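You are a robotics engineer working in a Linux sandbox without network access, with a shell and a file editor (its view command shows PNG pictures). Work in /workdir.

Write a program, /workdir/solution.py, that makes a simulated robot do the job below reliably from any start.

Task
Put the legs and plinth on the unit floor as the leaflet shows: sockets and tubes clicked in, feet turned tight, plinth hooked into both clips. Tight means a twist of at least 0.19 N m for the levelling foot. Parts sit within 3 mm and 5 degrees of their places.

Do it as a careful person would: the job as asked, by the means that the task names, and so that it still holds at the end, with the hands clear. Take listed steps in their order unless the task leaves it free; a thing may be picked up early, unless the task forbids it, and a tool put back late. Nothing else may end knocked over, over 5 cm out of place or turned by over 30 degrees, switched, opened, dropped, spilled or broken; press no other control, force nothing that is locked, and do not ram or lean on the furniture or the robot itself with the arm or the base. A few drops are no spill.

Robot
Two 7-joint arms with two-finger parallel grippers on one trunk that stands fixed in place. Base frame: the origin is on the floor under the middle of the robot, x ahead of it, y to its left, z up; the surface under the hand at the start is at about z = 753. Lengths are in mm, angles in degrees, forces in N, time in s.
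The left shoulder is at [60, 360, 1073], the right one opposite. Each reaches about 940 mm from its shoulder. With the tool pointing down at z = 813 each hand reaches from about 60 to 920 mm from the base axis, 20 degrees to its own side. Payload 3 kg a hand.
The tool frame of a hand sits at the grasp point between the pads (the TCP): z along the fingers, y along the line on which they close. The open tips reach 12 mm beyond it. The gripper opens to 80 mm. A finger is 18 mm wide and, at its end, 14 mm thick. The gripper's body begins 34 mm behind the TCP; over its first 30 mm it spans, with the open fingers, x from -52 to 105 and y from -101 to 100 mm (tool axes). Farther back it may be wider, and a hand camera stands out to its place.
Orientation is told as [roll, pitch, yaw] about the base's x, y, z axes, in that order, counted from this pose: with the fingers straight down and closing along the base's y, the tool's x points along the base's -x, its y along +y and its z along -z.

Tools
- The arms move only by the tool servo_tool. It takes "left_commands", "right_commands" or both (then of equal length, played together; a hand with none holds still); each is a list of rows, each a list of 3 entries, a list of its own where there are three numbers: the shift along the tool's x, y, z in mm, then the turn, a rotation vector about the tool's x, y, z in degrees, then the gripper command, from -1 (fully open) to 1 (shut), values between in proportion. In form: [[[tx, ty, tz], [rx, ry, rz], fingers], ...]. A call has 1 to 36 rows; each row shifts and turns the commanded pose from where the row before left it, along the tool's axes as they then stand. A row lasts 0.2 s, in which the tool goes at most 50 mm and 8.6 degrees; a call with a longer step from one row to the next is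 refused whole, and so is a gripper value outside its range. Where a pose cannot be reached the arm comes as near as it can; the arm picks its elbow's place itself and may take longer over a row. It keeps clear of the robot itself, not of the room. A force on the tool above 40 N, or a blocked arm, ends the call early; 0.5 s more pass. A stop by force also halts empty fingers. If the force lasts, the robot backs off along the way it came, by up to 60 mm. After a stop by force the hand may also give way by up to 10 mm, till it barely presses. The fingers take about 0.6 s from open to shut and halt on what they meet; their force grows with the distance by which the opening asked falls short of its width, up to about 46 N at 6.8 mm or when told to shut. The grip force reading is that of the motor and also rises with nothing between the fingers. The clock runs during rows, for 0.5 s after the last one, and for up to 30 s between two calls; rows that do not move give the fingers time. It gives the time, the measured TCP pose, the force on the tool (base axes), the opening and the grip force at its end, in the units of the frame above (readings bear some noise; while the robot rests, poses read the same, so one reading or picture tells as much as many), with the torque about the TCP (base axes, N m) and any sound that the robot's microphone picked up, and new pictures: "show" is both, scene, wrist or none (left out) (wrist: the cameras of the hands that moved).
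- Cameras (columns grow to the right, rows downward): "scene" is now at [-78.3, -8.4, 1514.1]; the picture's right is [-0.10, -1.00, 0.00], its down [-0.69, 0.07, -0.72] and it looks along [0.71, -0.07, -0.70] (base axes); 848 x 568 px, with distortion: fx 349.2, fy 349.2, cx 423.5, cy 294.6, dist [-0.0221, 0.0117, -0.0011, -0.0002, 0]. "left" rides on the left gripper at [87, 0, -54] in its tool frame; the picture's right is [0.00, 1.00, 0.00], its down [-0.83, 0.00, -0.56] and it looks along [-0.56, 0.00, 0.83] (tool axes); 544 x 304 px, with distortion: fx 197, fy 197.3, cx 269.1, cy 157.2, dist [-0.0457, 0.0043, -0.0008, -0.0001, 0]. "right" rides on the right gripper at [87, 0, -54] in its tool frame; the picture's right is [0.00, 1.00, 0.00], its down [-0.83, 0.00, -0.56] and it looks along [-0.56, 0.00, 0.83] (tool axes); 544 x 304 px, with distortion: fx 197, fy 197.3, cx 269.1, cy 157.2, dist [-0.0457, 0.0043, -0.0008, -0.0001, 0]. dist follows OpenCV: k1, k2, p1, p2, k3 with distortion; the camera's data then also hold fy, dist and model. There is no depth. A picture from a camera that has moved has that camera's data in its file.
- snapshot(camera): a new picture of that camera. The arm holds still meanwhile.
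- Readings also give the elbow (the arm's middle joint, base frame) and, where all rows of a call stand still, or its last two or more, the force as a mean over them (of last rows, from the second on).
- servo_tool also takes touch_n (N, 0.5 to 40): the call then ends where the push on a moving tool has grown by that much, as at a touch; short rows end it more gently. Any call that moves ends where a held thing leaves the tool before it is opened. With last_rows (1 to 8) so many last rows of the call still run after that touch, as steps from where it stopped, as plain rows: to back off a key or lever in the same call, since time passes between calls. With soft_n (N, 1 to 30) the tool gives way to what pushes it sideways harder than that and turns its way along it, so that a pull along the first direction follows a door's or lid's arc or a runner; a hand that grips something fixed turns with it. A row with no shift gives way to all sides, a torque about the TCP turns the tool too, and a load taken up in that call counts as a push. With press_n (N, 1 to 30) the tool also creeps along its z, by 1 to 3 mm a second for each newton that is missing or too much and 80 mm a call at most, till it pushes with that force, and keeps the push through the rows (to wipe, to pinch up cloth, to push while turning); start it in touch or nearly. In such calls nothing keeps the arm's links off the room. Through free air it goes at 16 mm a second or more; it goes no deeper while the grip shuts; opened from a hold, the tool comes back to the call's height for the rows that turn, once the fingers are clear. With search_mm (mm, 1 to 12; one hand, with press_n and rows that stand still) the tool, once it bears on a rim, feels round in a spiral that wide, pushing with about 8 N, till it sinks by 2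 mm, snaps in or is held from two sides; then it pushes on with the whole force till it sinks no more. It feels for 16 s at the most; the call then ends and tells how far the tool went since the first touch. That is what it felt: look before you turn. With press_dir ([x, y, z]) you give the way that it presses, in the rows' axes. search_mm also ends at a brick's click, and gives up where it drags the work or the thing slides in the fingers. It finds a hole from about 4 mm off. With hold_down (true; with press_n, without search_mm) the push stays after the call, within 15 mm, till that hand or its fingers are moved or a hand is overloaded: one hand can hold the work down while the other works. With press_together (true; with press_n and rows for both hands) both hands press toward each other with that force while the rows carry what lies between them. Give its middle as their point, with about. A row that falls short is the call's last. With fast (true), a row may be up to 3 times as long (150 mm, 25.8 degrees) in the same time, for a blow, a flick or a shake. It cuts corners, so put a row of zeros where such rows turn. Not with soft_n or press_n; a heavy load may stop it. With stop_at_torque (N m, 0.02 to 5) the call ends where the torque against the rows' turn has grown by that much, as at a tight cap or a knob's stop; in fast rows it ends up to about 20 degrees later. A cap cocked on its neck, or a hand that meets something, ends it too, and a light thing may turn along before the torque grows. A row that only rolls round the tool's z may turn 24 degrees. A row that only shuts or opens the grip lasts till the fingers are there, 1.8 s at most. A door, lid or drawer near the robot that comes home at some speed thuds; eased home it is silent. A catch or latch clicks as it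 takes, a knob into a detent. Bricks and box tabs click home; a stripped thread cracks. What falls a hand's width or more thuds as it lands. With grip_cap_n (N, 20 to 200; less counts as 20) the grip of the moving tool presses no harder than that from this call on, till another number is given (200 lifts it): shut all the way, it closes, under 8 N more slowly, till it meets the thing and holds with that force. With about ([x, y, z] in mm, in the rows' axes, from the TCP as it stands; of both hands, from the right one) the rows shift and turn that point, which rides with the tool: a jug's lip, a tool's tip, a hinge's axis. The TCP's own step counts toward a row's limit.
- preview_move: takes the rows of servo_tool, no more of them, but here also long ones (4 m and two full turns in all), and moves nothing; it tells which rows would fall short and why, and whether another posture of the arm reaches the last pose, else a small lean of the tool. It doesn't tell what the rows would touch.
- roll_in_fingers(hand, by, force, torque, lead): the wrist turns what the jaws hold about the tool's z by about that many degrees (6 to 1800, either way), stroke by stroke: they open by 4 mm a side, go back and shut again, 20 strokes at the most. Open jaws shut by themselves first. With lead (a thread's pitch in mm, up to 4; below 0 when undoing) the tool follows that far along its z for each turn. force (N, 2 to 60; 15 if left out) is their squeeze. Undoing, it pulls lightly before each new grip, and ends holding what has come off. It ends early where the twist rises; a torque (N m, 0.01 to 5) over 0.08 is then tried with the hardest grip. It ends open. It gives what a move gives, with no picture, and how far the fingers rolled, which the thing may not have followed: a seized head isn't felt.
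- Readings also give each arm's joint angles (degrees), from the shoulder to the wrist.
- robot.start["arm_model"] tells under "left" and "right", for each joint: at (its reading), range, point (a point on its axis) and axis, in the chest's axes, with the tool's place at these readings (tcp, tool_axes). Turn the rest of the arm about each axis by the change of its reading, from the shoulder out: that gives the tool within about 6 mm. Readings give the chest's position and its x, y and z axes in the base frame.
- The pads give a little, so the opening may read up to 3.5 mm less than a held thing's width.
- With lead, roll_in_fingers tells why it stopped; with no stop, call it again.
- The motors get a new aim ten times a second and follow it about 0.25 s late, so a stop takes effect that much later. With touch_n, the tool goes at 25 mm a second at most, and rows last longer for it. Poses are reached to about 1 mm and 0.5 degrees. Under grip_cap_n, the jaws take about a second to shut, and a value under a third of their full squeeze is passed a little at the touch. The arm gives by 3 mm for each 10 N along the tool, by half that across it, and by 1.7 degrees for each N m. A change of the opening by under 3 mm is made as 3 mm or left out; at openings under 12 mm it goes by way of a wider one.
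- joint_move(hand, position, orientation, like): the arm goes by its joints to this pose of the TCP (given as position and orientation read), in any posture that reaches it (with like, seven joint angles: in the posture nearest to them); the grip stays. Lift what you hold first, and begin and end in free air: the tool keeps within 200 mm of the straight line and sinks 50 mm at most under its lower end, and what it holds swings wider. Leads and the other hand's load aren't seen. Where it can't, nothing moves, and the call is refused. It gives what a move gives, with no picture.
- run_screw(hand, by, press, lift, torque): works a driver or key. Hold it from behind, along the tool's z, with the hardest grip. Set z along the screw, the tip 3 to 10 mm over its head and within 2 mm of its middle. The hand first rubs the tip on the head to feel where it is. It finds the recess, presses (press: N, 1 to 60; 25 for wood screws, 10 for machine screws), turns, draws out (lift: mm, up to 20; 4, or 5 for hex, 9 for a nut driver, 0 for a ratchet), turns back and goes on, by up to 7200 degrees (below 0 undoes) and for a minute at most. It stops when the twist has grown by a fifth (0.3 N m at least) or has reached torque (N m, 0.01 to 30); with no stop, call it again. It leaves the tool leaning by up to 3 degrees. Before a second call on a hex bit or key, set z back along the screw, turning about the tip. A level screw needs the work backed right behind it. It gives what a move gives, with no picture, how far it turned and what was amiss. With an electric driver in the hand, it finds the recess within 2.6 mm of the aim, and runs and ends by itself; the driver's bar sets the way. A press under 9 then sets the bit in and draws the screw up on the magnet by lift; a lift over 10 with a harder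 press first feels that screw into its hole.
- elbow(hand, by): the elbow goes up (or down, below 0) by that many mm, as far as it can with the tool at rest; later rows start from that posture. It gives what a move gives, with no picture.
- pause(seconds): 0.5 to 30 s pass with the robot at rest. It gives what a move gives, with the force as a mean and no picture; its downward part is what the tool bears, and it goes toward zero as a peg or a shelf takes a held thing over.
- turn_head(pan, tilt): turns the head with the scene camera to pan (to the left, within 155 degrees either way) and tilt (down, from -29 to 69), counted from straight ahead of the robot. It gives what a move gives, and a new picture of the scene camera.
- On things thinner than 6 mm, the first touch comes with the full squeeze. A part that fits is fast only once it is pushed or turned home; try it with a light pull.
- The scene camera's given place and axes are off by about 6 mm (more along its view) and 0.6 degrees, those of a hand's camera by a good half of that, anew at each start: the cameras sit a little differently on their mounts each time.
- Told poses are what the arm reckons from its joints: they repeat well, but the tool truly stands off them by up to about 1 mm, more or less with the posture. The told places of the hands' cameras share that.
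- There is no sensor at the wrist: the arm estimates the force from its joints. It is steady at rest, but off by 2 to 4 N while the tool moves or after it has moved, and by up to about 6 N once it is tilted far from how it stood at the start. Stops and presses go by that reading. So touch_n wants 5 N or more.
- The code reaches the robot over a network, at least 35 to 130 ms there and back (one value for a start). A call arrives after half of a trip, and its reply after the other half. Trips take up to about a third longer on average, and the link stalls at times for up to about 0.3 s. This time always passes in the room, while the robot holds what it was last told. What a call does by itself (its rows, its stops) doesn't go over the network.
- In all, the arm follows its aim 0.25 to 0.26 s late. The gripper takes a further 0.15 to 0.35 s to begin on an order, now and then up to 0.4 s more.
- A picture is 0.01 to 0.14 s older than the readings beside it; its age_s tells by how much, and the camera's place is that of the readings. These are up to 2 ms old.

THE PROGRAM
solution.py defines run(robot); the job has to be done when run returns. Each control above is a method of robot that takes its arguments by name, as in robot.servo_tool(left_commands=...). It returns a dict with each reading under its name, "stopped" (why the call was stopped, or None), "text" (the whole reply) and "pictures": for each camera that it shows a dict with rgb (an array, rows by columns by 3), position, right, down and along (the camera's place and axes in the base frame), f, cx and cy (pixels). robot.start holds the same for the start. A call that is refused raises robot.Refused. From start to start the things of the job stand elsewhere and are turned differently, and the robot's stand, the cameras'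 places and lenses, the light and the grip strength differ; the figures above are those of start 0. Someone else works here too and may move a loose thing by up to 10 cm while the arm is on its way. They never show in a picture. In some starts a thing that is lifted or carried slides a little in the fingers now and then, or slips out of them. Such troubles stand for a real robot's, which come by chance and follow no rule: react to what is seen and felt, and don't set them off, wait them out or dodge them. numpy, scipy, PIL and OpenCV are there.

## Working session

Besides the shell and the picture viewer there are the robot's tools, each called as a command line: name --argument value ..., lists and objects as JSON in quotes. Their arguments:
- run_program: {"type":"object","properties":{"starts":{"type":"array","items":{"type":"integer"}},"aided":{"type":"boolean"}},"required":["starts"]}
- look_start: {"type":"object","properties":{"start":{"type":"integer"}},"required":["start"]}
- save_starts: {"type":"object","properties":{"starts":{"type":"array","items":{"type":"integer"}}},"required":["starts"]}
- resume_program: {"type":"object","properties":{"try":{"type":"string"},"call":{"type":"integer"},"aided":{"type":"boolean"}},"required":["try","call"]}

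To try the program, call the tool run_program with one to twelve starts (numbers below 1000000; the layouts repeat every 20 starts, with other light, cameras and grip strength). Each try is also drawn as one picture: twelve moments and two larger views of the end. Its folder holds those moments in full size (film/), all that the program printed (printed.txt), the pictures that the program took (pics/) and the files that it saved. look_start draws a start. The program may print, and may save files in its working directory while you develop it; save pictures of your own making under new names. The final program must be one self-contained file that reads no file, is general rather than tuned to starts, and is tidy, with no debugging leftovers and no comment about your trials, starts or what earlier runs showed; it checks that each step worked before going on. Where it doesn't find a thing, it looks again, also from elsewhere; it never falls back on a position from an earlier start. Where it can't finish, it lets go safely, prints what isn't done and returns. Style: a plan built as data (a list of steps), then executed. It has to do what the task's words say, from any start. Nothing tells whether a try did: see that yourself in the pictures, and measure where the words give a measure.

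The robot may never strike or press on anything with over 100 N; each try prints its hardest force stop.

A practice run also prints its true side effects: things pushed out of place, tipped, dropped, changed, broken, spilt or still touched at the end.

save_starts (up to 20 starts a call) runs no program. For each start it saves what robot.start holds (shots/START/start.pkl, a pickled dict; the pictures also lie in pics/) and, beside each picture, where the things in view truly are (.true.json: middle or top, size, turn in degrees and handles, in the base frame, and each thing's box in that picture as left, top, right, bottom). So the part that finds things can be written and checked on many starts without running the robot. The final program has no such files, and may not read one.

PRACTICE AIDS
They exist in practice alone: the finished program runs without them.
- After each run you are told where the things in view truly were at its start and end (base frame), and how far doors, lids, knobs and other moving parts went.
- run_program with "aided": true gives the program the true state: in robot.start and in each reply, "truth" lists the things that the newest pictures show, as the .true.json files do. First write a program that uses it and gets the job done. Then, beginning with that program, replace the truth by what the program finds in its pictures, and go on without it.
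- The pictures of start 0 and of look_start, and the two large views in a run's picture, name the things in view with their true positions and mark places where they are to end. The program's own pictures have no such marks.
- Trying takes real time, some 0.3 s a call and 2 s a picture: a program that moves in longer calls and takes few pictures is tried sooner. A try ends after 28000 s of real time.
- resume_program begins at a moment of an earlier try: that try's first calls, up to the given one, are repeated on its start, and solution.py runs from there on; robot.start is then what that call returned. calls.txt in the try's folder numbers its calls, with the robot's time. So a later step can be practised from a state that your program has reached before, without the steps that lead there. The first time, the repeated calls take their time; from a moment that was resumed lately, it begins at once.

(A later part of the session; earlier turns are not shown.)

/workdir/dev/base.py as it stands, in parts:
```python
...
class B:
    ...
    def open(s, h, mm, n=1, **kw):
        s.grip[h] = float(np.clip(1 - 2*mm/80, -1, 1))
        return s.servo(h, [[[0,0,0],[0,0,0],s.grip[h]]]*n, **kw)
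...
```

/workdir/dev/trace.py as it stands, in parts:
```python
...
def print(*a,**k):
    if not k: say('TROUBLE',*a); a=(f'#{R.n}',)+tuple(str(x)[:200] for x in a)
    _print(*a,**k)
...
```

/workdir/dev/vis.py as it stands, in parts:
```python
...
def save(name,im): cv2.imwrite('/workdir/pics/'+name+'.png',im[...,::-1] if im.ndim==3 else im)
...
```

```bash
cd /workdir && cmp solution.py dev/final_041.py && echo same && ls runs | tail -14 && ls runs/042_start1007 && head -c 1500 runs/042_start1007/calls.txt && echo ... && grep -n -i "roll_in\|torque" runs/042_start1007/calls.txt | cut -c1-260 | head -40
```

```text
same
040_start33
041_start1000
041_start1001
041_start1002
041_start1003
041_start1004
041_start1005
042_start1006
042_start1007
042_start1008
042_start1009
042_start1010
042_start1011
042_start1012
calls.txt
film
film.png
pics
printed.txt
solution.py
1 4.2 s servo_tool
2 8.9 s servo_tool
3 10.2 s turn_head
4 17.1 s servo_tool
5 19.1 s servo_tool
6 20.0 s servo_tool
7 26.6 s servo_tool
8 27.5 s servo_tool
9 27.6 s preview_move
10 33.9 s servo_tool
11 34.9 s servo_tool
12 34.9 s snapshot
13 35.0 s preview_move
14 37.3 s servo_tool
15 37.4 s snapshot
16 37.4 s preview_move
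17 40.6 s servo_tool
18 40.6 s snapshot
19 40.7 s preview_move
20 42.6 s servo_tool
21 42.6 s snapshot
22 42.7 s preview_move
23 45.2 s servo_tool
24 45.3 s snapshot
25 45.4 s preview_move
26 47.7 s servo_tool
27 47.7 s snapshot
28 53.9 s servo_tool
29 53.9 s preview_move
30 59.7 s servo_tool
31 59.7 s snapshot
32 59.8 s preview_move
33 62.4 s servo_tool
34 62.4 s snapshot
35 62.5 s preview_move
36 65.6 s servo_tool
37 66.5 s servo_tool
38 66.6 s snapshot
39 66.6 s preview_move
40 68.6 s servo_tool
41 68.6 s snapshot
42 68.7 s preview_move
43 71.2 s servo_tool
44 71.2 s snapshot
45 71.3 s preview_move
46 73.8 s servo_tool
47 73.9 s snapshot
48 76.7 s preview_move
49 80.0 s servo_tool
50 80.0 s snapshot
51 80.1 s preview_move
52 83.3 s servo_tool
53 83.3 s snapshot
54 83.4 s preview_move
55 86.5 s servo_tool
56 86.6 s snapshot
57 90.5 s servo_tool
58 91.5 s servo_tool
59 91.7 s preview_move
60 96.0 s servo_tool
61 96.0 s snapshot
62 96.1 s preview_move
63 99.2 s servo_tool
64 99.3 s snapshot
65 99.3 s preview_move
66 102.5 s servo_tool
67 102.7 s snapshot
68 125.8 s servo_tool
69 125.8 s preview_move
70 127.0 s servo_tool
71 134.9 s servo_tool
72 135.6 s se...
```

View /workdir/runs/042_start1007/film.png

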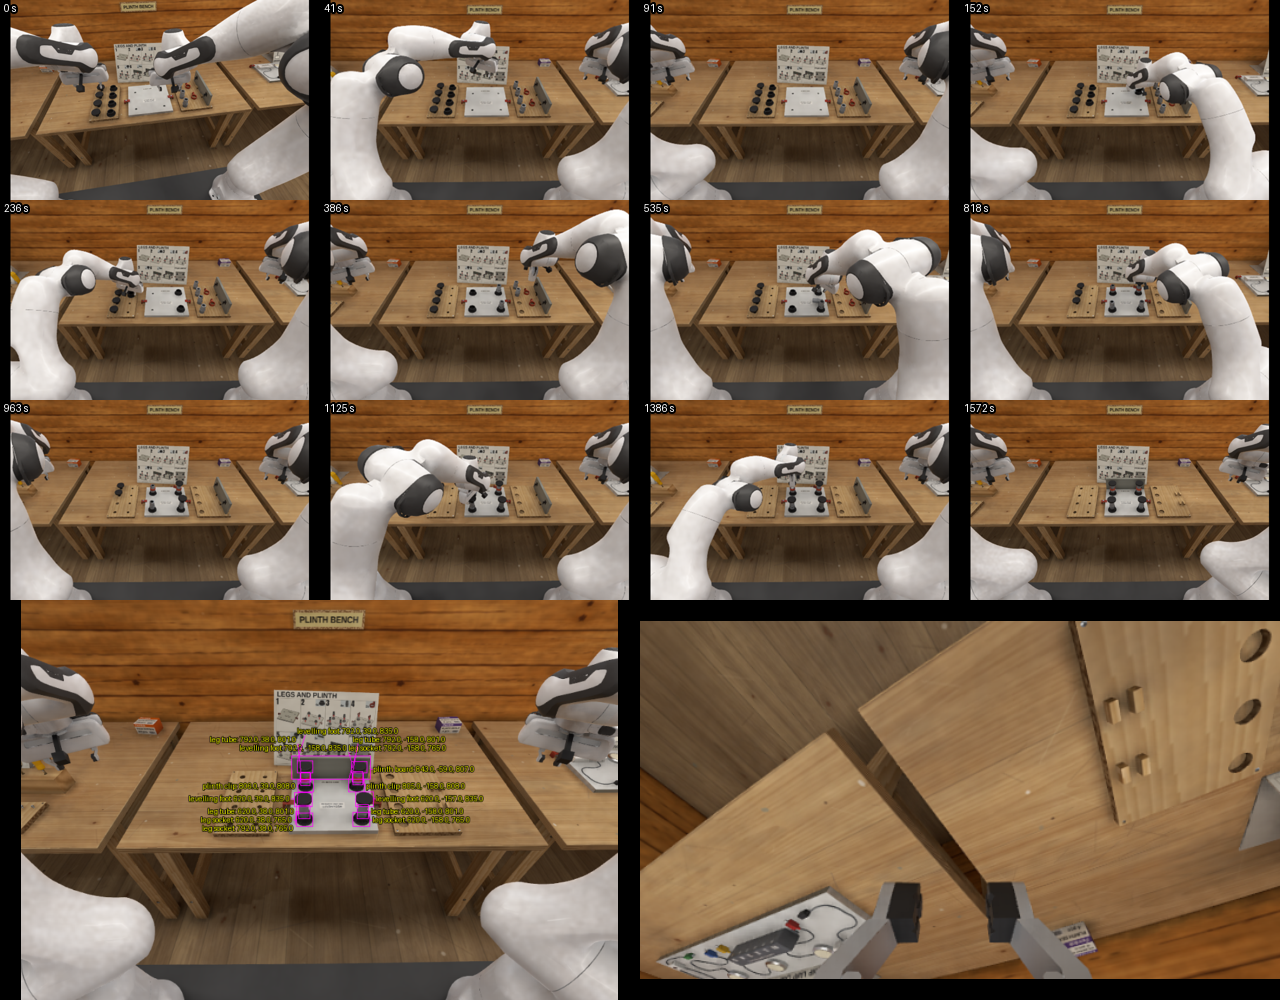

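```bash
cd /workdir && grep -n -i "tight\|torque" solution.py | head -40
```

```text
1317:EYE_LEAD = 20                   # a clip starts turned back by this much, since its leg turns once the foot is tight
1319:TIGHT = 0.19                    # N m
1465:    if stopped and "torque" not in stopped:
1470:def tighten(cell, corner):
1475:    stops = (stroke(cell, arm, corner, degrees, FIRM_PUSH, row_degrees=6, stop_at_torque=TIGHT + margin)
1478:        raise Trouble("the foot does not get tight")
1511:    """Turns the tight foot on, so that the leg and its clip follow, till the eye points to the plinth's side."""
1647:                                                Step(f"turn the {corner} foot tight", tighten, (corner,)))),
1675:        print("Done: sockets and tubes clicked in, feet tight, plinth hooked into both clips.")
```

```bash
cd /workdir && sed -n 1445,1545p solution.py && sed -n 1625,1675p solution.py && for s in 1006 1007 1008 1009 1010 1011 1012; do cmp solution.py runs/042_start$s/solution.py && echo $s same; done; ls runs/042_start1006/film; python3 - <<'E'
from PIL import Image
import glob
ims=[]
for s in (1006,1008,1009,1010,1011,1012):
    fs=sorted(glob.glob(f'/workdir/runs/042_start{s}/film/*.png'))
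    sc=[f for f in fs if Image.open(f).size==(848,568)]
    print(s,[f.split('/')[-1] for f in fs][-4:])
    im=Image.open(sc[-1]).convert('RGB').crop((250,110,600,360)).resize((700,500),Image.LANCZOS)
    ims.append(im)
M=Image.new('RGB',(2100,1000))
for i,im in enumerate(ims): M.paste(im,((i%3)*700,(i//3)*500))
M.save('/tmp/ends_042.png')
E
```

```text
        grip_foot(cell, arm, corner, twist)
        arm.set_opening(FOOT_GRIP.opening)
    arm.glide(shifted(arm.aim, Z * HOVER))
    foot = cell.fitted[FOOT, corner]
    seen = cell.measure(foot, [arm.look()], 6, (3, 3, 6, 0, 0, 0))
    if seen is None or above_seat(cell, foot.at(seen), corner) > 4:
        raise Trouble("the foot has not gone down")


def stroke(cell, arm, corner, degrees, force, **options):
    """Grips a foot and turns it clockwise under a push. Tells whether the twist stopped it."""
    foot, (low, high) = cell.fitted[FOOT, corner], arm.twist_range
    twist = np.clip(arm.twist(arm.aim), low, high - degrees)
    grip_foot(cell, arm, corner, twist)
    arm.press(force)
    stopped = arm.roll(degrees, press_n=force, **options)
    cell.turned[corner] += arm.twist(arm.pose) - twist
    foot.pose[2, 3] = cell.seat(FOOT, corner)[2, 3] + THREAD_MM * max(0, 1 - cell.turned[corner] / THREAD)
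    arm.ease()
    arm.set_opening(FOOT_GRIP.opening)
    if stopped and "torque" not in stopped:
        raise Trouble(f"the turn of the foot was stopped ({stopped})")
    return bool(stopped)


def tighten(cell, corner):
    """Screws a foot down till the twist stops it. A firm push keeps the leg from turning along before that."""
    arm = reach_for_foot(cell, corner)
    while cell.turned[corner] < THREAD - 50:
        stroke(cell, arm, corner, min(LONG_STROKE, THREAD - 30 - cell.turned[corner]), 12)
    stops = (stroke(cell, arm, corner, degrees, FIRM_PUSH, row_degrees=6, stop_at_torque=TIGHT + margin)
             for degrees, margin in ((60, 0.12), (200, 0.12), (200, 0.1), (200, 0.08), (200, 0.05)))
    if not any(stops):
        raise Trouble("the foot does not get tight")
    cell.turned[corner] = max(cell.turned[corner], THREAD)
    if corner not in PINS:                      # the legs with clips get this last turn when their clips are aimed
        stroke(cell, arm, corner, EYE_LEAD, FIRM_PUSH)
    leave_plumb(cell, arm, corner)


def see_eye(cell, corner, views):
    """How far the views show a clip's eye turned back from the plinth's side, or None where it does not show."""
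    clip, forward = cell.fitted[CLIP, corner], cell.seat(CLIP, corner)
    sights = cell.sights(clip, views)
    poses = np.array([spun(forward, yaw) for yaw in range(0, 360, 6)])
    shares = coloured_share(sights, np.array([carry(pose, EYE_STALK) for pose in poses]))
    guesses = [clip.at(pose) for pose in poses[shares > max(0.6, shares.max() - 0.2)]]
    seen, quality = best_match(guesses, sights, 3, (3, 3, 0, 0, 0, 10)) if guesses else (None, 0)
    if quality > CONFIRMED:
        clip.pose = frame(forward[:3, 3], seen.pose[:3, :3])
        return wrap(heading(clip.pose[:3, 0]) - heading(forward[:3, 0]))


def look_for_eye(cell, arm, corner):
    """Turns the hand over a foot till its camera sees the clip's eye from the side that it is on; as see_eye."""
    clip = cell.fitted[CLIP, corner]
    facing = np.clip(arm.twist(frame(arm.aim[:3, 3], axes_along(-Z, clip.pose[:3, 0]))), *arm.twist_range)
    for twist in (facing, *np.linspace(*arm.twist_range, 5)):
        arm.roll(twist - arm.twist(arm.aim))
        turned = see_eye(cell, corner, [arm.look()])
        if turned is not None and angle_between(clip.pose[:3, 0], arm.pose[:3, 0]) < 70:
            return turned
    raise Trouble("cannot see the clip's eye")


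def aim_eye(cell, corner):
    """Turns the tight foot on, so that the leg and its clip follow, till the eye points to the plinth's side."""
    arm = reach_for_foot(cell, corner)
    for _ in range(12):
        lacking = (look_for_eye(cell, arm, corner) + 2) % 360 - 2
        if lacking < 1.5:
            leave_plumb(cell, arm, corner)
            return cell.aimed.add(corner)
        stroke(cell, arm, corner, min(LONG_STROKE, lacking), FIRM_PUSH)
    raise Trouble("the clip's eye does not come round to the plinth's side")


def look_at_end(cell, arm):
    """Views of the plinth's place at the end that is on this arm's side."""
    target = carry(cell.seat(PLINTH, "front"), (-20, arm.side * 80, 60))
    return arm.look_round(target, [(210, 10, arm.side * twist) for twist in (-60, 45, 85, 120)])


def error_of(cell, views, corners):
    """How far the views show the sockets at these corners, which cannot move, off their places."""
    sockets = [cell.fitted[SOCKET, corner] for corner in corners]
    seen = [cell.measure(socket, views, 3, SHIFTING) for socket in sockets]
    shifts = [(pose - socket.pose)[:3, 3] for pose, socket in zip(seen, sockets) if pose is not None]
    return np.mean(shifts or [np.zeros(3)], axis=0)


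def see_plinth(cell, plinth):
    """Looks at the plinth from both ends. Tells how far it is off its place, or None unless it is in both clips."""
    seat = cell.seat(PLINTH, "front")
    if any(arm.held for arm in cell.arms) or length((plinth.pose - seat)[:3, 3]) > PLAY:
        return None
    views = [view for arm in cell.arms for view in look_at_end(cell, cell.use(arm))]
    sights = cell.sights(plinth, views)
    guesses = [plinth.at(seat @ frame(Z * rise, turn(X, tip))) for rise in (0, 6, 12) for tip in (0, -3, 3)]
    seen, quality = best_match(guesses, sights, 10, FREE)
    if quality < CONFIRMED:
        if arm.aim[2, 3] < ROUGH_LEVEL + 180:
            arm.glide(shifted(arm.aim, Z * 45), row_mm=GENTLE_MM)


# ---------------------------------------------------------------------------- the plan

TRIES = 8


@dataclass
class Step:
    text: str
    action: callable
    arguments: tuple = ()


PLAN = [Step("find the unit floor", find_floor),
        Step("find the parts", find_parts),
        *(Step(f"click in the {corner} socket", click_in, (SOCKET, corner)) for corner in HOLES),
        *(Step(f"click in the {corner} tube", click_in, (TUBE, corner)) for corner in HOLES),
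        *(Step(f"slip a clip onto the {corner} tube", slip_on_clip, (corner,)) for corner in PINS),
        *(step for corner in HOLES for step in (Step(f"set the {corner} foot into its tube", start_foot, (corner,)),
                                                Step(f"turn the {corner} foot tight", tighten, (corner,)))),
        *(Step(f"aim the {corner} clip at the plinth's side", aim_eye, (corner,)) for corner in PINS),
        Step("hook the plinth into both clips", hook_plinth),
        Step("take the hands clear", clear_hands)]
GIVING_UP = [Step("back off", back_off), Step("lay down what is held", let_go), PLAN[-1]]


def attempt(cell, step):
    for count in range(TRIES):
        try:
            if count:
                back_off(cell)
            step.action(cell, *step.arguments)
            return True
        except (Trouble, ValueError, cell.robot.Refused) as trouble:
            print(f"Trying to {step.text}: {trouble}.")
    return False


def run(robot):
    cell, undone = Cell(robot), []
    for index, step in enumerate(PLAN):
        if not attempt(cell, step):
            undone = PLAN[index:-1] + [step for step in GIVING_UP if not attempt(cell, step)]
            break
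    if undone:
        print("Not done: " + "; ".join(step.text for step in undone) + ".")
    else:
        print("Done: sockets and tubes clicked in, feet tight, plinth hooked into both clips.")
1006 same
1007 same
1008 same
1009 same
1010 same
1011 same
1012 same
00_0s.png
01_40s.png
02_80s.png
03_146s.png
04_222s.png
05_321s.png
06_500s.png
07_686s.png
08_893s.png
09_1044s.png
10_1219s.png
11_1410s.png
1006 ['08_893s.png', '09_1044s.png', '10_1219s.png', '11_1410s.png']Traceback (most recent call last):
  File "<stdin>", line 8, in <module>
IndexError: list index out of range
```

```bash
cd /workdir && python3 - <<'E'
from PIL import Image
import glob
ims=[]
for s in (1006,1008,1009,1010,1011,1012):
    f=sorted(glob.glob(f'/workdir/runs/042_start{s}/film/*.png'))[-1]
    im=Image.open(f).convert('RGB'); w,h=im.size
    print(s,f,im.size)
    ims.append(im.crop((int(.27*w),int(.2*h),int(.73*w),int(.66*h))).resize((660,442),Image.LANCZOS))
M=Image.new('RGB',(1980,884))
for i,im in enumerate(ims): M.paste(im,((i%3)*660,(i//3)*442))
M.save('/tmp/ends_042.png')
E
for d in runs/041_start100[345] runs/042_*; do echo $d; cat $d/printed.txt; done
```

```text
1006 /workdir/runs/042_start1006/film/11_1410s.png (640, 400)
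1008 /workdir/runs/042_start1008/film/11_1351s.png (640, 400)
1009 /workdir/runs/042_start1009/film/11_1400s.png (640, 400)
1010 /workdir/runs/042_start1010/film/11_1334s.png (640, 400)
1011 /workdir/runs/042_start1011/film/11_1334s.png (640, 400)
1012 /workdir/runs/042_start1012/film/11_1291s.png (640, 400)
runs/041_start1003
Trying to click in the back left socket: the socket slipped out of the left hand.
Done: sockets and tubes clicked in, feet tight, plinth hooked into both clips.
runs/041_start1004
Done: sockets and tubes clicked in, feet tight, plinth hooked into both clips.
runs/041_start1005
Done: sockets and tubes clicked in, feet tight, plinth hooked into both clips.
runs/042_start1006
Trying to click in the back right socket: the socket slipped out of the left hand.
Done: sockets and tubes clicked in, feet tight, plinth hooked into both clips.
runs/042_start1007
Trying to click in the back left tube: the tube slipped out of the right hand.
Trying to click in the back left tube: the tube slipped out of the right hand.
Trying to click in the back left tube: the tube slipped out of the left hand.
Trying to slip a clip onto the front left tube: the clip is no longer where it was.
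Done: sockets and tubes clicked in, feet tight, plinth hooked into both clips.
runs/042_start1008
Trying to click in the back right tube: the tube slipped out of the right hand.
Done: sockets and tubes clicked in, feet tight, plinth hooked into both clips.
runs/042_start1009
Trying to click in the front right socket: the socket slipped out of the right hand.
Done: sockets and tubes clicked in, feet tight, plinth hooked into both clips.
runs/042_start1010
Done: sockets and tubes clicked in, feet tight, plinth hooked into both clips.
runs/042_start1011
Done: sockets and tubes clicked in, feet tight, plinth hooked into both clips.
runs/042_start1012
Done: sockets and tubes clicked in, feet tight, plinth hooked into both clips.
```

View /tmp/ends_042.png

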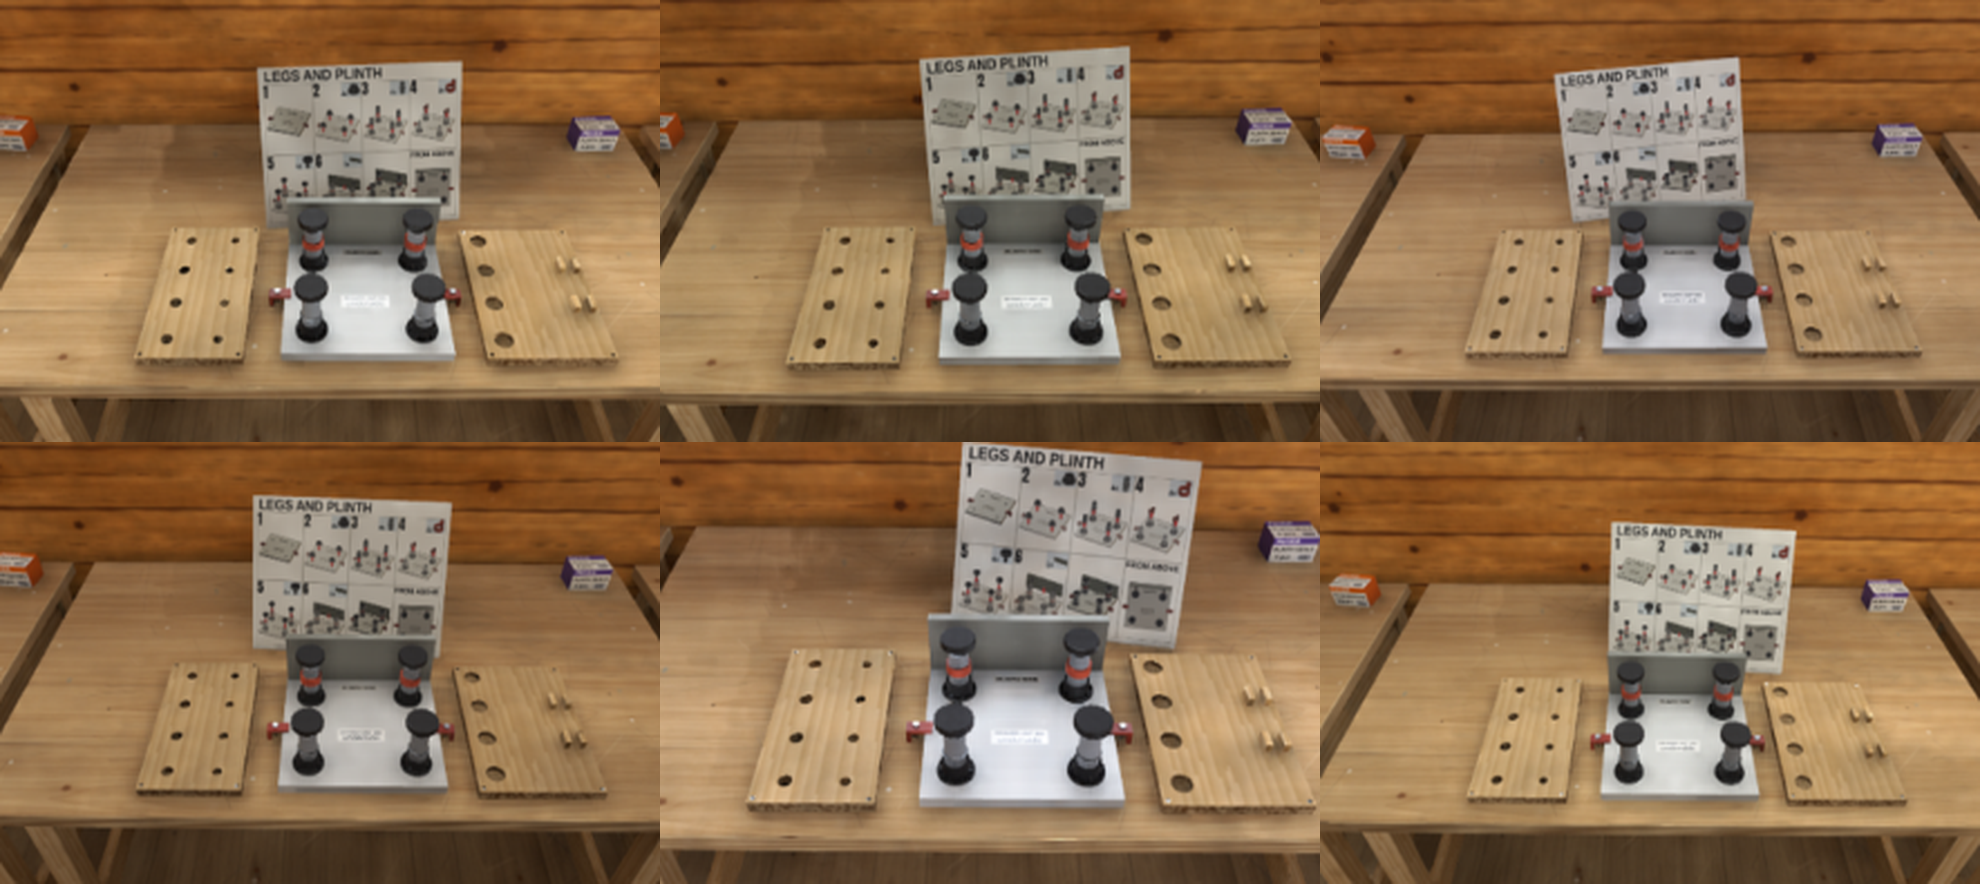

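run_program --starts '[1013,1014,1015,1016,1017,1018,1019]'

```text
start 1013: the program ran to its end; ended at 1349 s after 794 calls; force stops 0; side effects: none; picture: runs/043_start1013/film.png
truly, at the start (base frame, mm): plinth clip middle [648.0, -383.0, 766.0], turned -69.0 degrees; plinth clip middle [818.0, -384.0, 766.0], turned -105.0 degrees; plinth board middle [725.0, -451.0, 807.0], turned -180.0 degrees; leg socket middle [600.0, 202.0, 765.0], turned -90.0 degrees; leg tube middle [600.0, -300.0, 785.0], turned -90.0 degrees; levelling foot middle [600.0, 292.0, 769.0], turned -90.0 degrees; leg socket middle [685.0, 202.0, 765.0], turned -90.0 degrees; leg tube middle [685.0, -300.0, 785.0], turned -90.0 degrees; levelling foot middle [685.0, 292.0, 769.0], turned -90.0 degrees; leg socket middle [770.0, 202.0, 765.0], turned -90.0 degrees; leg tube middle [770.0, -300.0, 785.0], turned -90.0 degrees; levelling foot middle [770.0, 292.0, 769.0], turned -90.0 degrees; leg socket middle [855.0, 202.0, 765.0], turned -90.0 degrees; leg tube middle [855.0, -300.0, 785.0], turned -90.0 degrees; levelling foot middle [855.0, 292.0, 769.0], turned -90.0 degrees
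truly, at the end (base frame, mm): plinth clip middle [804.0, 38.0, 809.0], turned -89.0 degrees; plinth clip middle [804.0, -157.0, 808.0], turned -90.0 degrees; plinth board middle [841.0, -60.0, 807.0], turned -90.0 degrees; leg socket middle [792.0, -158.0, 765.0], turned -142.0 degrees; leg tube middle [792.0, -158.0, 801.0], turned -111.0 degrees; levelling foot middle [792.0, -158.0, 835.0], turned -142.0 degrees; leg socket middle [620.0, -158.0, 765.0], turned -133.0 degrees; leg tube middle [620.0, -158.0, 801.0], turned -97.0 degrees; levelling foot middle [620.0, -158.0, 835.0], turned -146.0 degrees; leg socket middle [620.0, 38.0, 766.0], turned -110.0 degrees; leg tube middle [619.0, 37.0, 802.0], turned -72.0 degrees; levelling foot middle [619.0, 37.0, 836.0], turned -124.0 degrees; leg socket middle [792.0, 38.0, 765.0], turned -124.0 degrees; leg tube middle [791.0, 38.0, 802.0], turned -78.0 degrees; levelling foot middle [791.0, 38.0, 835.0], turned -139.0 degrees
Done: sockets and tubes clicked in, feet tight, plinth hooked into both clips.

start 1014: the program ran to its end; ended at 1287 s after 785 calls; force stops 0; side effects: none; picture: runs/043_start1014/film.png
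truly, at the start (base frame, mm): plinth clip middle [693.0, -382.0, 766.0], turned -73.0 degrees; plinth clip middle [801.0, -386.0, 766.0], turned -100.0 degrees; plinth board middle [725.0, -451.0, 807.0], turned -180.0 degrees; leg socket middle [600.0, 202.0, 765.0], turned -90.0 degrees; leg tube middle [600.0, -300.0, 785.0], turned -90.0 degrees; levelling foot middle [600.0, 292.0, 769.0], turned -90.0 degrees; leg socket middle [685.0, 202.0, 765.0], turned -90.0 degrees; leg tube middle [685.0, -300.0, 785.0], turned -90.0 degrees; levelling foot middle [685.0, 292.0, 769.0], turned -90.0 degrees; leg socket middle [770.0, 202.0, 765.0], turned -90.0 degrees; leg tube middle [770.0, -300.0, 785.0], turned -90.0 degrees; levelling foot middle [770.0, 292.0, 769.0], turned -90.0 degrees; leg socket middle [855.0, 202.0, 765.0], turned -90.0 degrees; leg tube middle [855.0, -300.0, 785.0], turned -90.0 degrees; levelling foot middle [855.0, 292.0, 769.0], turned -90.0 degrees
truly, at the end (base frame, mm): plinth clip middle [806.0, -158.0, 808.0], turned -90.0 degrees; plinth clip middle [806.0, 38.0, 809.0], turned -91.0 degrees; plinth board middle [843.0, -60.0, 807.0], turned -90.0 degrees; leg socket middle [792.0, -158.0, 765.0], turned -136.0 degrees; leg tube middle [792.0, -158.0, 801.0], turned -101.0 degrees; levelling foot middle [792.0, -158.0, 835.0], turned -147.0 degrees; leg socket middle [620.0, -158.0, 765.0], turned -132.0 degrees; leg tube middle [620.0, -158.0, 801.0], turned -85.0 degrees; levelling foot middle [620.0, -159.0, 835.0], turned -139.0 degrees; leg socket middle [620.0, 38.0, 765.0], turned -115.0 degrees; leg tube middle [621.0, 38.0, 802.0], turned -70.0 degrees; levelling foot middle [621.0, 38.0, 835.0], turned -124.0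 degrees; leg socket middle [792.0, 38.0, 766.0], turned -128.0 degrees; leg tube middle [793.0, 38.0, 802.0], turned -82.0 degrees; levelling foot middle [793.0, 38.0, 836.0], turned -135.0 degrees
Done: sockets and tubes clicked in, feet tight, plinth hooked into both clips.

start 1015: the program ran to its end; ended at 1279 s after 776 calls; force stops 0; side effects: none; picture: runs/043_start1015/film.png
truly, at the start (base frame, mm): plinth clip middle [631.0, -392.0, 766.0], turned -80.0 degrees; plinth clip middle [771.0, -371.0, 766.0], turned -95.0 degrees; plinth board middle [725.0, -451.0, 807.0], turned -180.0 degrees; leg socket middle [600.0, 202.0, 765.0], turned -90.0 degrees; leg tube middle [600.0, -300.0, 785.0], turned -90.0 degrees; levelling foot middle [600.0, 292.0, 769.0], turned -90.0 degrees; leg socket middle [685.0, 202.0, 765.0], turned -90.0 degrees; leg tube middle [685.0, -300.0, 785.0], turned -90.0 degrees; levelling foot middle [685.0, 292.0, 769.0], turned -90.0 degrees; leg socket middle [770.0, 202.0, 765.0], turned -90.0 degrees; leg tube middle [770.0, -300.0, 785.0], turned -90.0 degrees; levelling foot middle [770.0, 292.0, 769.0], turned -90.0 degrees; leg socket middle [855.0, 202.0, 765.0], turned -90.0 degrees; leg tube middle [855.0, -300.0, 785.0], turned -90.0 degrees; levelling foot middle [855.0, 292.0, 769.0], turned -90.0 degrees
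truly, at the end (base frame, mm): plinth clip middle [805.0, -158.0, 808.0], turned -90.0 degrees; plinth clip middle [805.0, 38.0, 808.0], turned -91.0 degrees; plinth board middle [842.0, -60.0, 807.0], turned -90.0 degrees; leg socket middle [792.0, -158.0, 765.0], turned -141.0 degrees; leg tube middle [792.0, -158.0, 801.0], turned -102.0 degrees; levelling foot middle [792.0, -158.0, 835.0], turned -151.0 degrees; leg socket middle [620.0, -158.0, 765.0], turned -124.0 degrees; leg tube middle [620.0, -158.0, 802.0], turned -87.0 degrees; levelling foot middle [619.0, -159.0, 835.0], turned -128.0 degrees; leg socket middle [620.0, 38.0, 765.0], turned -118.0 degrees; leg tube middle [620.0, 37.0, 802.0], turned -74.0 degrees; levelling foot middle [620.0, 37.0, 835.0], turned -120.0 degrees; leg socket middle [792.0, 38.0, 765.0], turned -132.0 degrees; leg tube middle [792.0, 38.0, 801.0], turned -97.0 degrees; levelling foot middle [792.0, 38.0, 835.0], turned -141.0 degrees
Done: sockets and tubes clicked in, feet tight, plinth hooked into both clips.

start 1016: the program ran to its end; ended at 1387 s after 812 calls; force stops 0; side effects: none; picture: runs/043_start1016/film.png
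truly, at the start (base frame, mm): plinth clip middle [699.0, -366.0, 766.0], turned -111.0 degrees; plinth clip middle [812.0, -365.0, 766.0], turned -91.0 degrees; plinth board middle [725.0, -451.0, 807.0], turned -180.0 degrees; leg socket middle [600.0, 202.0, 765.0], turned -90.0 degrees; leg tube middle [600.0, -300.0, 785.0], turned -90.0 degrees; levelling foot middle [600.0, 292.0, 769.0], turned -90.0 degrees; leg socket middle [685.0, 202.0, 765.0], turned -90.0 degrees; leg tube middle [685.0, -300.0, 785.0], turned -90.0 degrees; levelling foot middle [685.0, 292.0, 769.0], turned -90.0 degrees; leg socket middle [770.0, 202.0, 765.0], turned -90.0 degrees; leg tube middle [770.0, -300.0, 785.0], turned -90.0 degrees; levelling foot middle [770.0, 292.0, 769.0], turned -90.0 degrees; leg socket middle [855.0, 202.0, 765.0], turned -90.0 degrees; leg tube middle [855.0, -300.0, 785.0], turned -90.0 degrees; levelling foot middle [855.0, 292.0, 769.0], turned -90.0 degrees
truly, at the end (base frame, mm): plinth clip middle [806.0, 38.0, 808.0], turned -90.0 degrees; plinth clip middle [805.0, -158.0, 808.0], turned -90.0 degrees; plinth board middle [842.0, -60.0, 807.0], turned -90.0 degrees; leg socket middle [792.0, -158.0, 765.0], turned -140.0 degrees; leg tube middle [792.0, -158.0, 801.0], turned -100.0 degrees; levelling foot middle [792.0, -158.0, 835.0], turned -147.0 degrees; leg socket middle [620.0, -158.0, 765.0], turned -124.0 degrees; leg tube middle [620.0, -158.0, 801.0], turned -82.0 degrees; levelling foot middle [620.0, -158.0, 835.0], turned -142.0 degrees; leg socket middle [620.0, 38.0, 765.0], turned -119.0 degrees; leg tube middle [620.0, 38.0, 801.0], turned -82.0 degrees; levelling foot middle [620.0, 38.0, 835.0], turned -127.0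 degrees; leg socket middle [792.0, 38.0, 765.0], turned -119.0 degrees; leg tube middle [792.0, 38.0, 801.0], turned -86.0 degrees; levelling foot middle [792.0, 38.0, 835.0], turned -126.0 degrees
Trying to slip a clip onto the front left tube: the clip slipped out of the right hand.
Done: sockets and tubes clicked in, feet tight, plinth hooked into both clips.

start 1017: the program ran to its end; ended at 1281 s after 777 calls; force stops 0; side effects: none; picture: runs/043_start1017/film.png
truly, at the start (base frame, mm): plinth clip middle [678.0, -376.0, 766.0], turned -93.0 degrees; plinth clip middle [804.0, -370.0, 766.0], turned -78.0 degrees; plinth board middle [725.0, -451.0, 807.0], turned -180.0 degrees; leg socket middle [600.0, 202.0, 765.0], turned -90.0 degrees; leg tube middle [600.0, -300.0, 785.0], turned -90.0 degrees; levelling foot middle [600.0, 292.0, 769.0], turned -90.0 degrees; leg socket middle [685.0, 202.0, 765.0], turned -90.0 degrees; leg tube middle [685.0, -300.0, 785.0], turned -90.0 degrees; levelling foot middle [685.0, 292.0, 769.0], turned -90.0 degrees; leg socket middle [770.0, 202.0, 765.0], turned -90.0 degrees; leg tube middle [770.0, -300.0, 785.0], turned -90.0 degrees; levelling foot middle [770.0, 292.0, 769.0], turned -90.0 degrees; leg socket middle [855.0, 202.0, 765.0], turned -90.0 degrees; leg tube middle [855.0, -300.0, 785.0], turned -90.0 degrees; levelling foot middle [855.0, 292.0, 769.0], turned -90.0 degrees
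truly, at the end (base frame, mm): plinth clip middle [805.0, 37.0, 809.0], turned -90.0 degrees; plinth clip middle [805.0, -159.0, 808.0], turned -91.0 degrees; plinth board middle [842.0, -61.0, 807.0], turned -90.0 degrees; leg socket middle [792.0, -158.0, 765.0], turned -139.0 degrees; leg tube middle [792.0, -158.0, 801.0], turned -96.0 degrees; levelling foot middle [792.0, -159.0, 835.0], turned -148.0 degrees; leg socket middle [620.0, -158.0, 765.0], turned -130.0 degrees; leg tube middle [619.0, -158.0, 802.0], turned -84.0 degrees; levelling foot middle [619.0, -158.0, 835.0], turned -137.0 degrees; leg socket middle [620.0, 38.0, 766.0], turned -121.0 degrees; leg tube middle [619.0, 37.0, 802.0], turned -82.0 degrees; levelling foot middle [619.0, 37.0, 836.0], turned -124.0 degrees; leg socket middle [792.0, 38.0, 765.0], turned -129.0 degrees; leg tube middle [792.0, 37.0, 802.0], turned -88.0 degrees; levelling foot middle [791.0, 37.0, 835.0], turned -140.0 degrees
Done: sockets and tubes clicked in, feet tight, plinth hooked into both clips.

start 1018: the program ran to its end; ended at 1254 s after 772 calls; force stops 0; side effects: none; picture: runs/043_start1018/film.png
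truly, at the start (base frame, mm): plinth clip middle [620.0, -373.0, 766.0], turned -114.0 degrees; plinth clip middle [746.0, -368.0, 766.0], turned -103.0 degrees; plinth board middle [725.0, -451.0, 807.0], turned -180.0 degrees; leg socket middle [600.0, 202.0, 765.0], turned -90.0 degrees; leg tube middle [600.0, -300.0, 785.0], turned -90.0 degrees; levelling foot middle [600.0, 292.0, 769.0], turned -90.0 degrees; leg socket middle [685.0, 202.0, 765.0], turned -90.0 degrees; leg tube middle [685.0, -300.0, 785.0], turned -90.0 degrees; levelling foot middle [685.0, 292.0, 769.0], turned -90.0 degrees; leg socket middle [770.0, 202.0, 765.0], turned -90.0 degrees; leg tube middle [770.0, -300.0, 785.0], turned -90.0 degrees; levelling foot middle [770.0, 292.0, 769.0], turned -90.0 degrees; leg socket middle [855.0, 202.0, 765.0], turned -90.0 degrees; leg tube middle [855.0, -300.0, 785.0], turned -90.0 degrees; levelling foot middle [855.0, 292.0, 769.0], turned -90.0 degrees
truly, at the end (base frame, mm): plinth clip middle [805.0, 37.0, 809.0], turned -88.0 degrees; plinth clip middle [805.0, -159.0, 808.0], turned -88.0 degrees; plinth board middle [842.0, -60.0, 807.0], turned -90.0 degrees; leg socket middle [792.0, -158.0, 765.0], turned -140.0 degrees; leg tube middle [792.0, -159.0, 802.0], turned -107.0 degrees; levelling foot middle [793.0, -159.0, 835.0], turned -139.0 degrees; leg socket middle [620.0, -158.0, 765.0], turned -122.0 degrees; leg tube middle [620.0, -158.0, 801.0], turned -85.0 degrees; levelling foot middle [620.0, -159.0, 835.0], turned -138.0 degrees; leg socket middle [620.0, 38.0, 766.0], turned -129.0 degrees; leg tube middle [620.0, 38.0, 802.0], turned -81.0 degrees; levelling foot middle [619.0, 38.0, 836.0], turned -144.0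 degrees; leg socket middle [792.0, 38.0, 766.0], turned -132.0 degrees; leg tube middle [792.0, 37.0, 802.0], turned -83.0 degrees; levelling foot middle [791.0, 36.0, 836.0], turned -142.0 degrees
Done: sockets and tubes clicked in, feet tight, plinth hooked into both clips.

start 1019: the program ran to its end; ended at 1367 s after 812 calls; force stops 0; side effects: none; picture: runs/043_start1019/film.png
truly, at the start (base frame, mm): plinth clip middle [666.0, -394.0, 766.0], turned -87.0 degrees; plinth clip middle [782.0, -381.0, 766.0], turned -88.0 degrees; plinth board middle [725.0, -451.0, 807.0], turned -180.0 degrees; leg socket middle [600.0, 202.0, 765.0], turned -90.0 degrees; leg tube middle [600.0, -300.0, 785.0], turned -90.0 degrees; levelling foot middle [600.0, 292.0, 769.0], turned -90.0 degrees; leg socket middle [685.0, 202.0, 765.0], turned -90.0 degrees; leg tube middle [685.0, -300.0, 785.0], turned -90.0 degrees; levelling foot middle [685.0, 292.0, 769.0], turned -90.0 degrees; leg socket middle [770.0, 202.0, 765.0], turned -90.0 degrees; leg tube middle [770.0, -300.0, 785.0], turned -90.0 degrees; levelling foot middle [770.0, 292.0, 769.0], turned -90.0 degrees; leg socket middle [855.0, 202.0, 765.0], turned -90.0 degrees; leg tube middle [855.0, -300.0, 785.0], turned -90.0 degrees; levelling foot middle [855.0, 292.0, 769.0], turned -90.0 degrees
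truly, at the end (base frame, mm): plinth clip middle [806.0, -159.0, 809.0], turned -90.0 degrees; plinth clip middle [805.0, 37.0, 809.0], turned -89.0 degrees; plinth board middle [843.0, -61.0, 807.0], turned -90.0 degrees; leg socket middle [792.0, -158.0, 765.0], turned -133.0 degrees; leg tube middle [792.0, -159.0, 802.0], turned -90.0 degrees; levelling foot middle [792.0, -159.0, 835.0], turned -131.0 degrees; leg socket middle [620.0, -158.0, 765.0], turned -133.0 degrees; leg tube middle [620.0, -159.0, 802.0], turned -86.0 degrees; levelling foot middle [620.0, -159.0, 835.0], turned -137.0 degrees; leg socket middle [620.0, 38.0, 766.0], turned -107.0 degrees; leg tube middle [619.0, 37.0, 802.0], turned -63.0 degrees; levelling foot middle [619.0, 36.0, 836.0], turned -122.0 degrees; leg socket middle [792.0, 38.0, 766.0], turned -137.0 degrees; leg tube middle [792.0, 37.0, 802.0], turned -87.0 degrees; levelling foot middle [791.0, 36.0, 836.0], turned -149.0 degrees
Trying to click in the front right socket: the socket is no longer where it was.
Done: sockets and tubes clicked in, feet tight, plinth hooked into both clips.
```

```bash
cd /workdir && cmp solution.py dev/final_041.py && echo final-unchanged && for d in runs/041_* runs/042_* runs/043_*; do cmp -s solution.py $d/solution.py || echo "DIFFERS $d"; done; echo "tries: $(ls -d runs/041_* runs/042_* runs/043_* | wc -l)"; echo "done lines: $(grep -l '^Done' runs/04[123]_*/printed.txt | wc -l)"; grep -H -v '^Done' runs/04[123]_*/printed.txt; python3 - <<'E'
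from PIL import Image
import glob
ims=[]
for s in range(1013,1020):
    f=sorted(glob.glob(f'/workdir/runs/043_start{s}/film/*.png'))[-1]
    im=Image.open(f).convert('RGB'); w,h=im.size
    ims.append(im.crop((int(.27*w),int(.2*h),int(.73*w),int(.70*h))).resize((500,340),Image.LANCZOS))
M=Image.new('RGB',(2000,680))
for i,im in enumerate(ims): M.paste(im,((i%4)*500,(i//4)*340))
M.save('/tmp/ends_043.png')
E
```

```text
final-unchanged
tries: 20
done lines: 20
runs/041_start1000/printed.txt:Trying to click in the back right socket: the socket slipped out of the left hand.
runs/041_start1000/printed.txt:Trying to click in the back right tube: the tube slipped out of the right hand.
runs/041_start1003/printed.txt:Trying to click in the back left socket: the socket slipped out of the left hand.
runs/042_start1006/printed.txt:Trying to click in the back right socket: the socket slipped out of the left hand.
runs/042_start1007/printed.txt:Trying to click in the back left tube: the tube slipped out of the right hand.
runs/042_start1007/printed.txt:Trying to click in the back left tube: the tube slipped out of the right hand.
runs/042_start1007/printed.txt:Trying to click in the back left tube: the tube slipped out of the left hand.
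runs/042_start1007/printed.txt:Trying to slip a clip onto the front left tube: the clip is no longer where it was.
runs/042_start1008/printed.txt:Trying to click in the back right tube: the tube slipped out of the right hand.
runs/042_start1009/printed.txt:Trying to click in the front right socket: the socket slipped out of the right hand.
runs/043_start1016/printed.txt:Trying to slip a clip onto the front left tube: the clip slipped out of the right hand.
runs/043_start1019/printed.txt:Trying to click in the front right socket: the socket is no longer where it was.
```

View /tmp/ends_043.png

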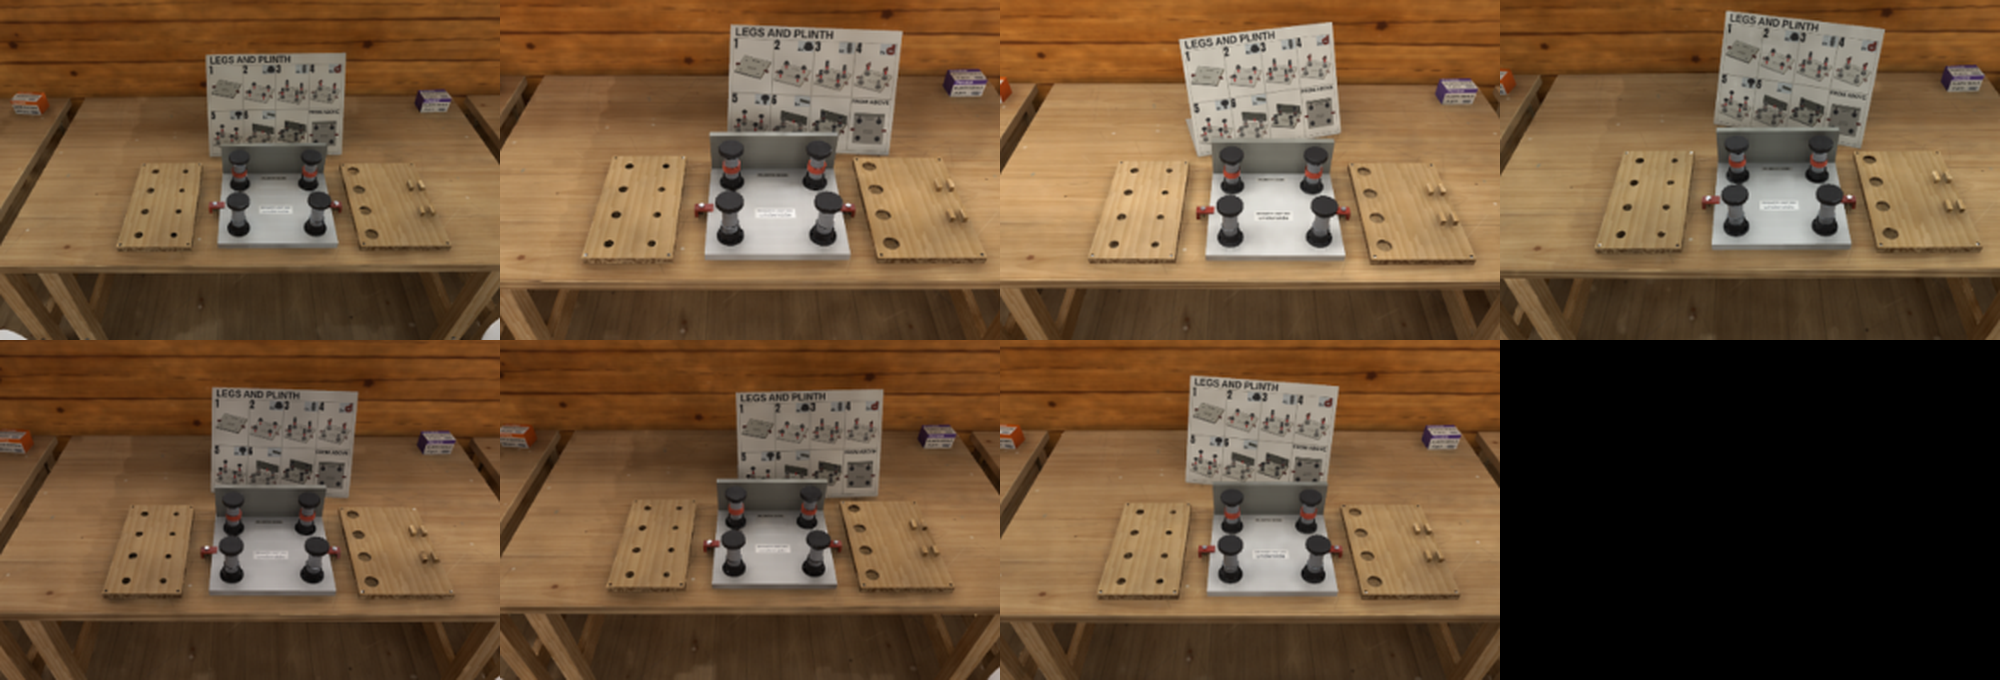

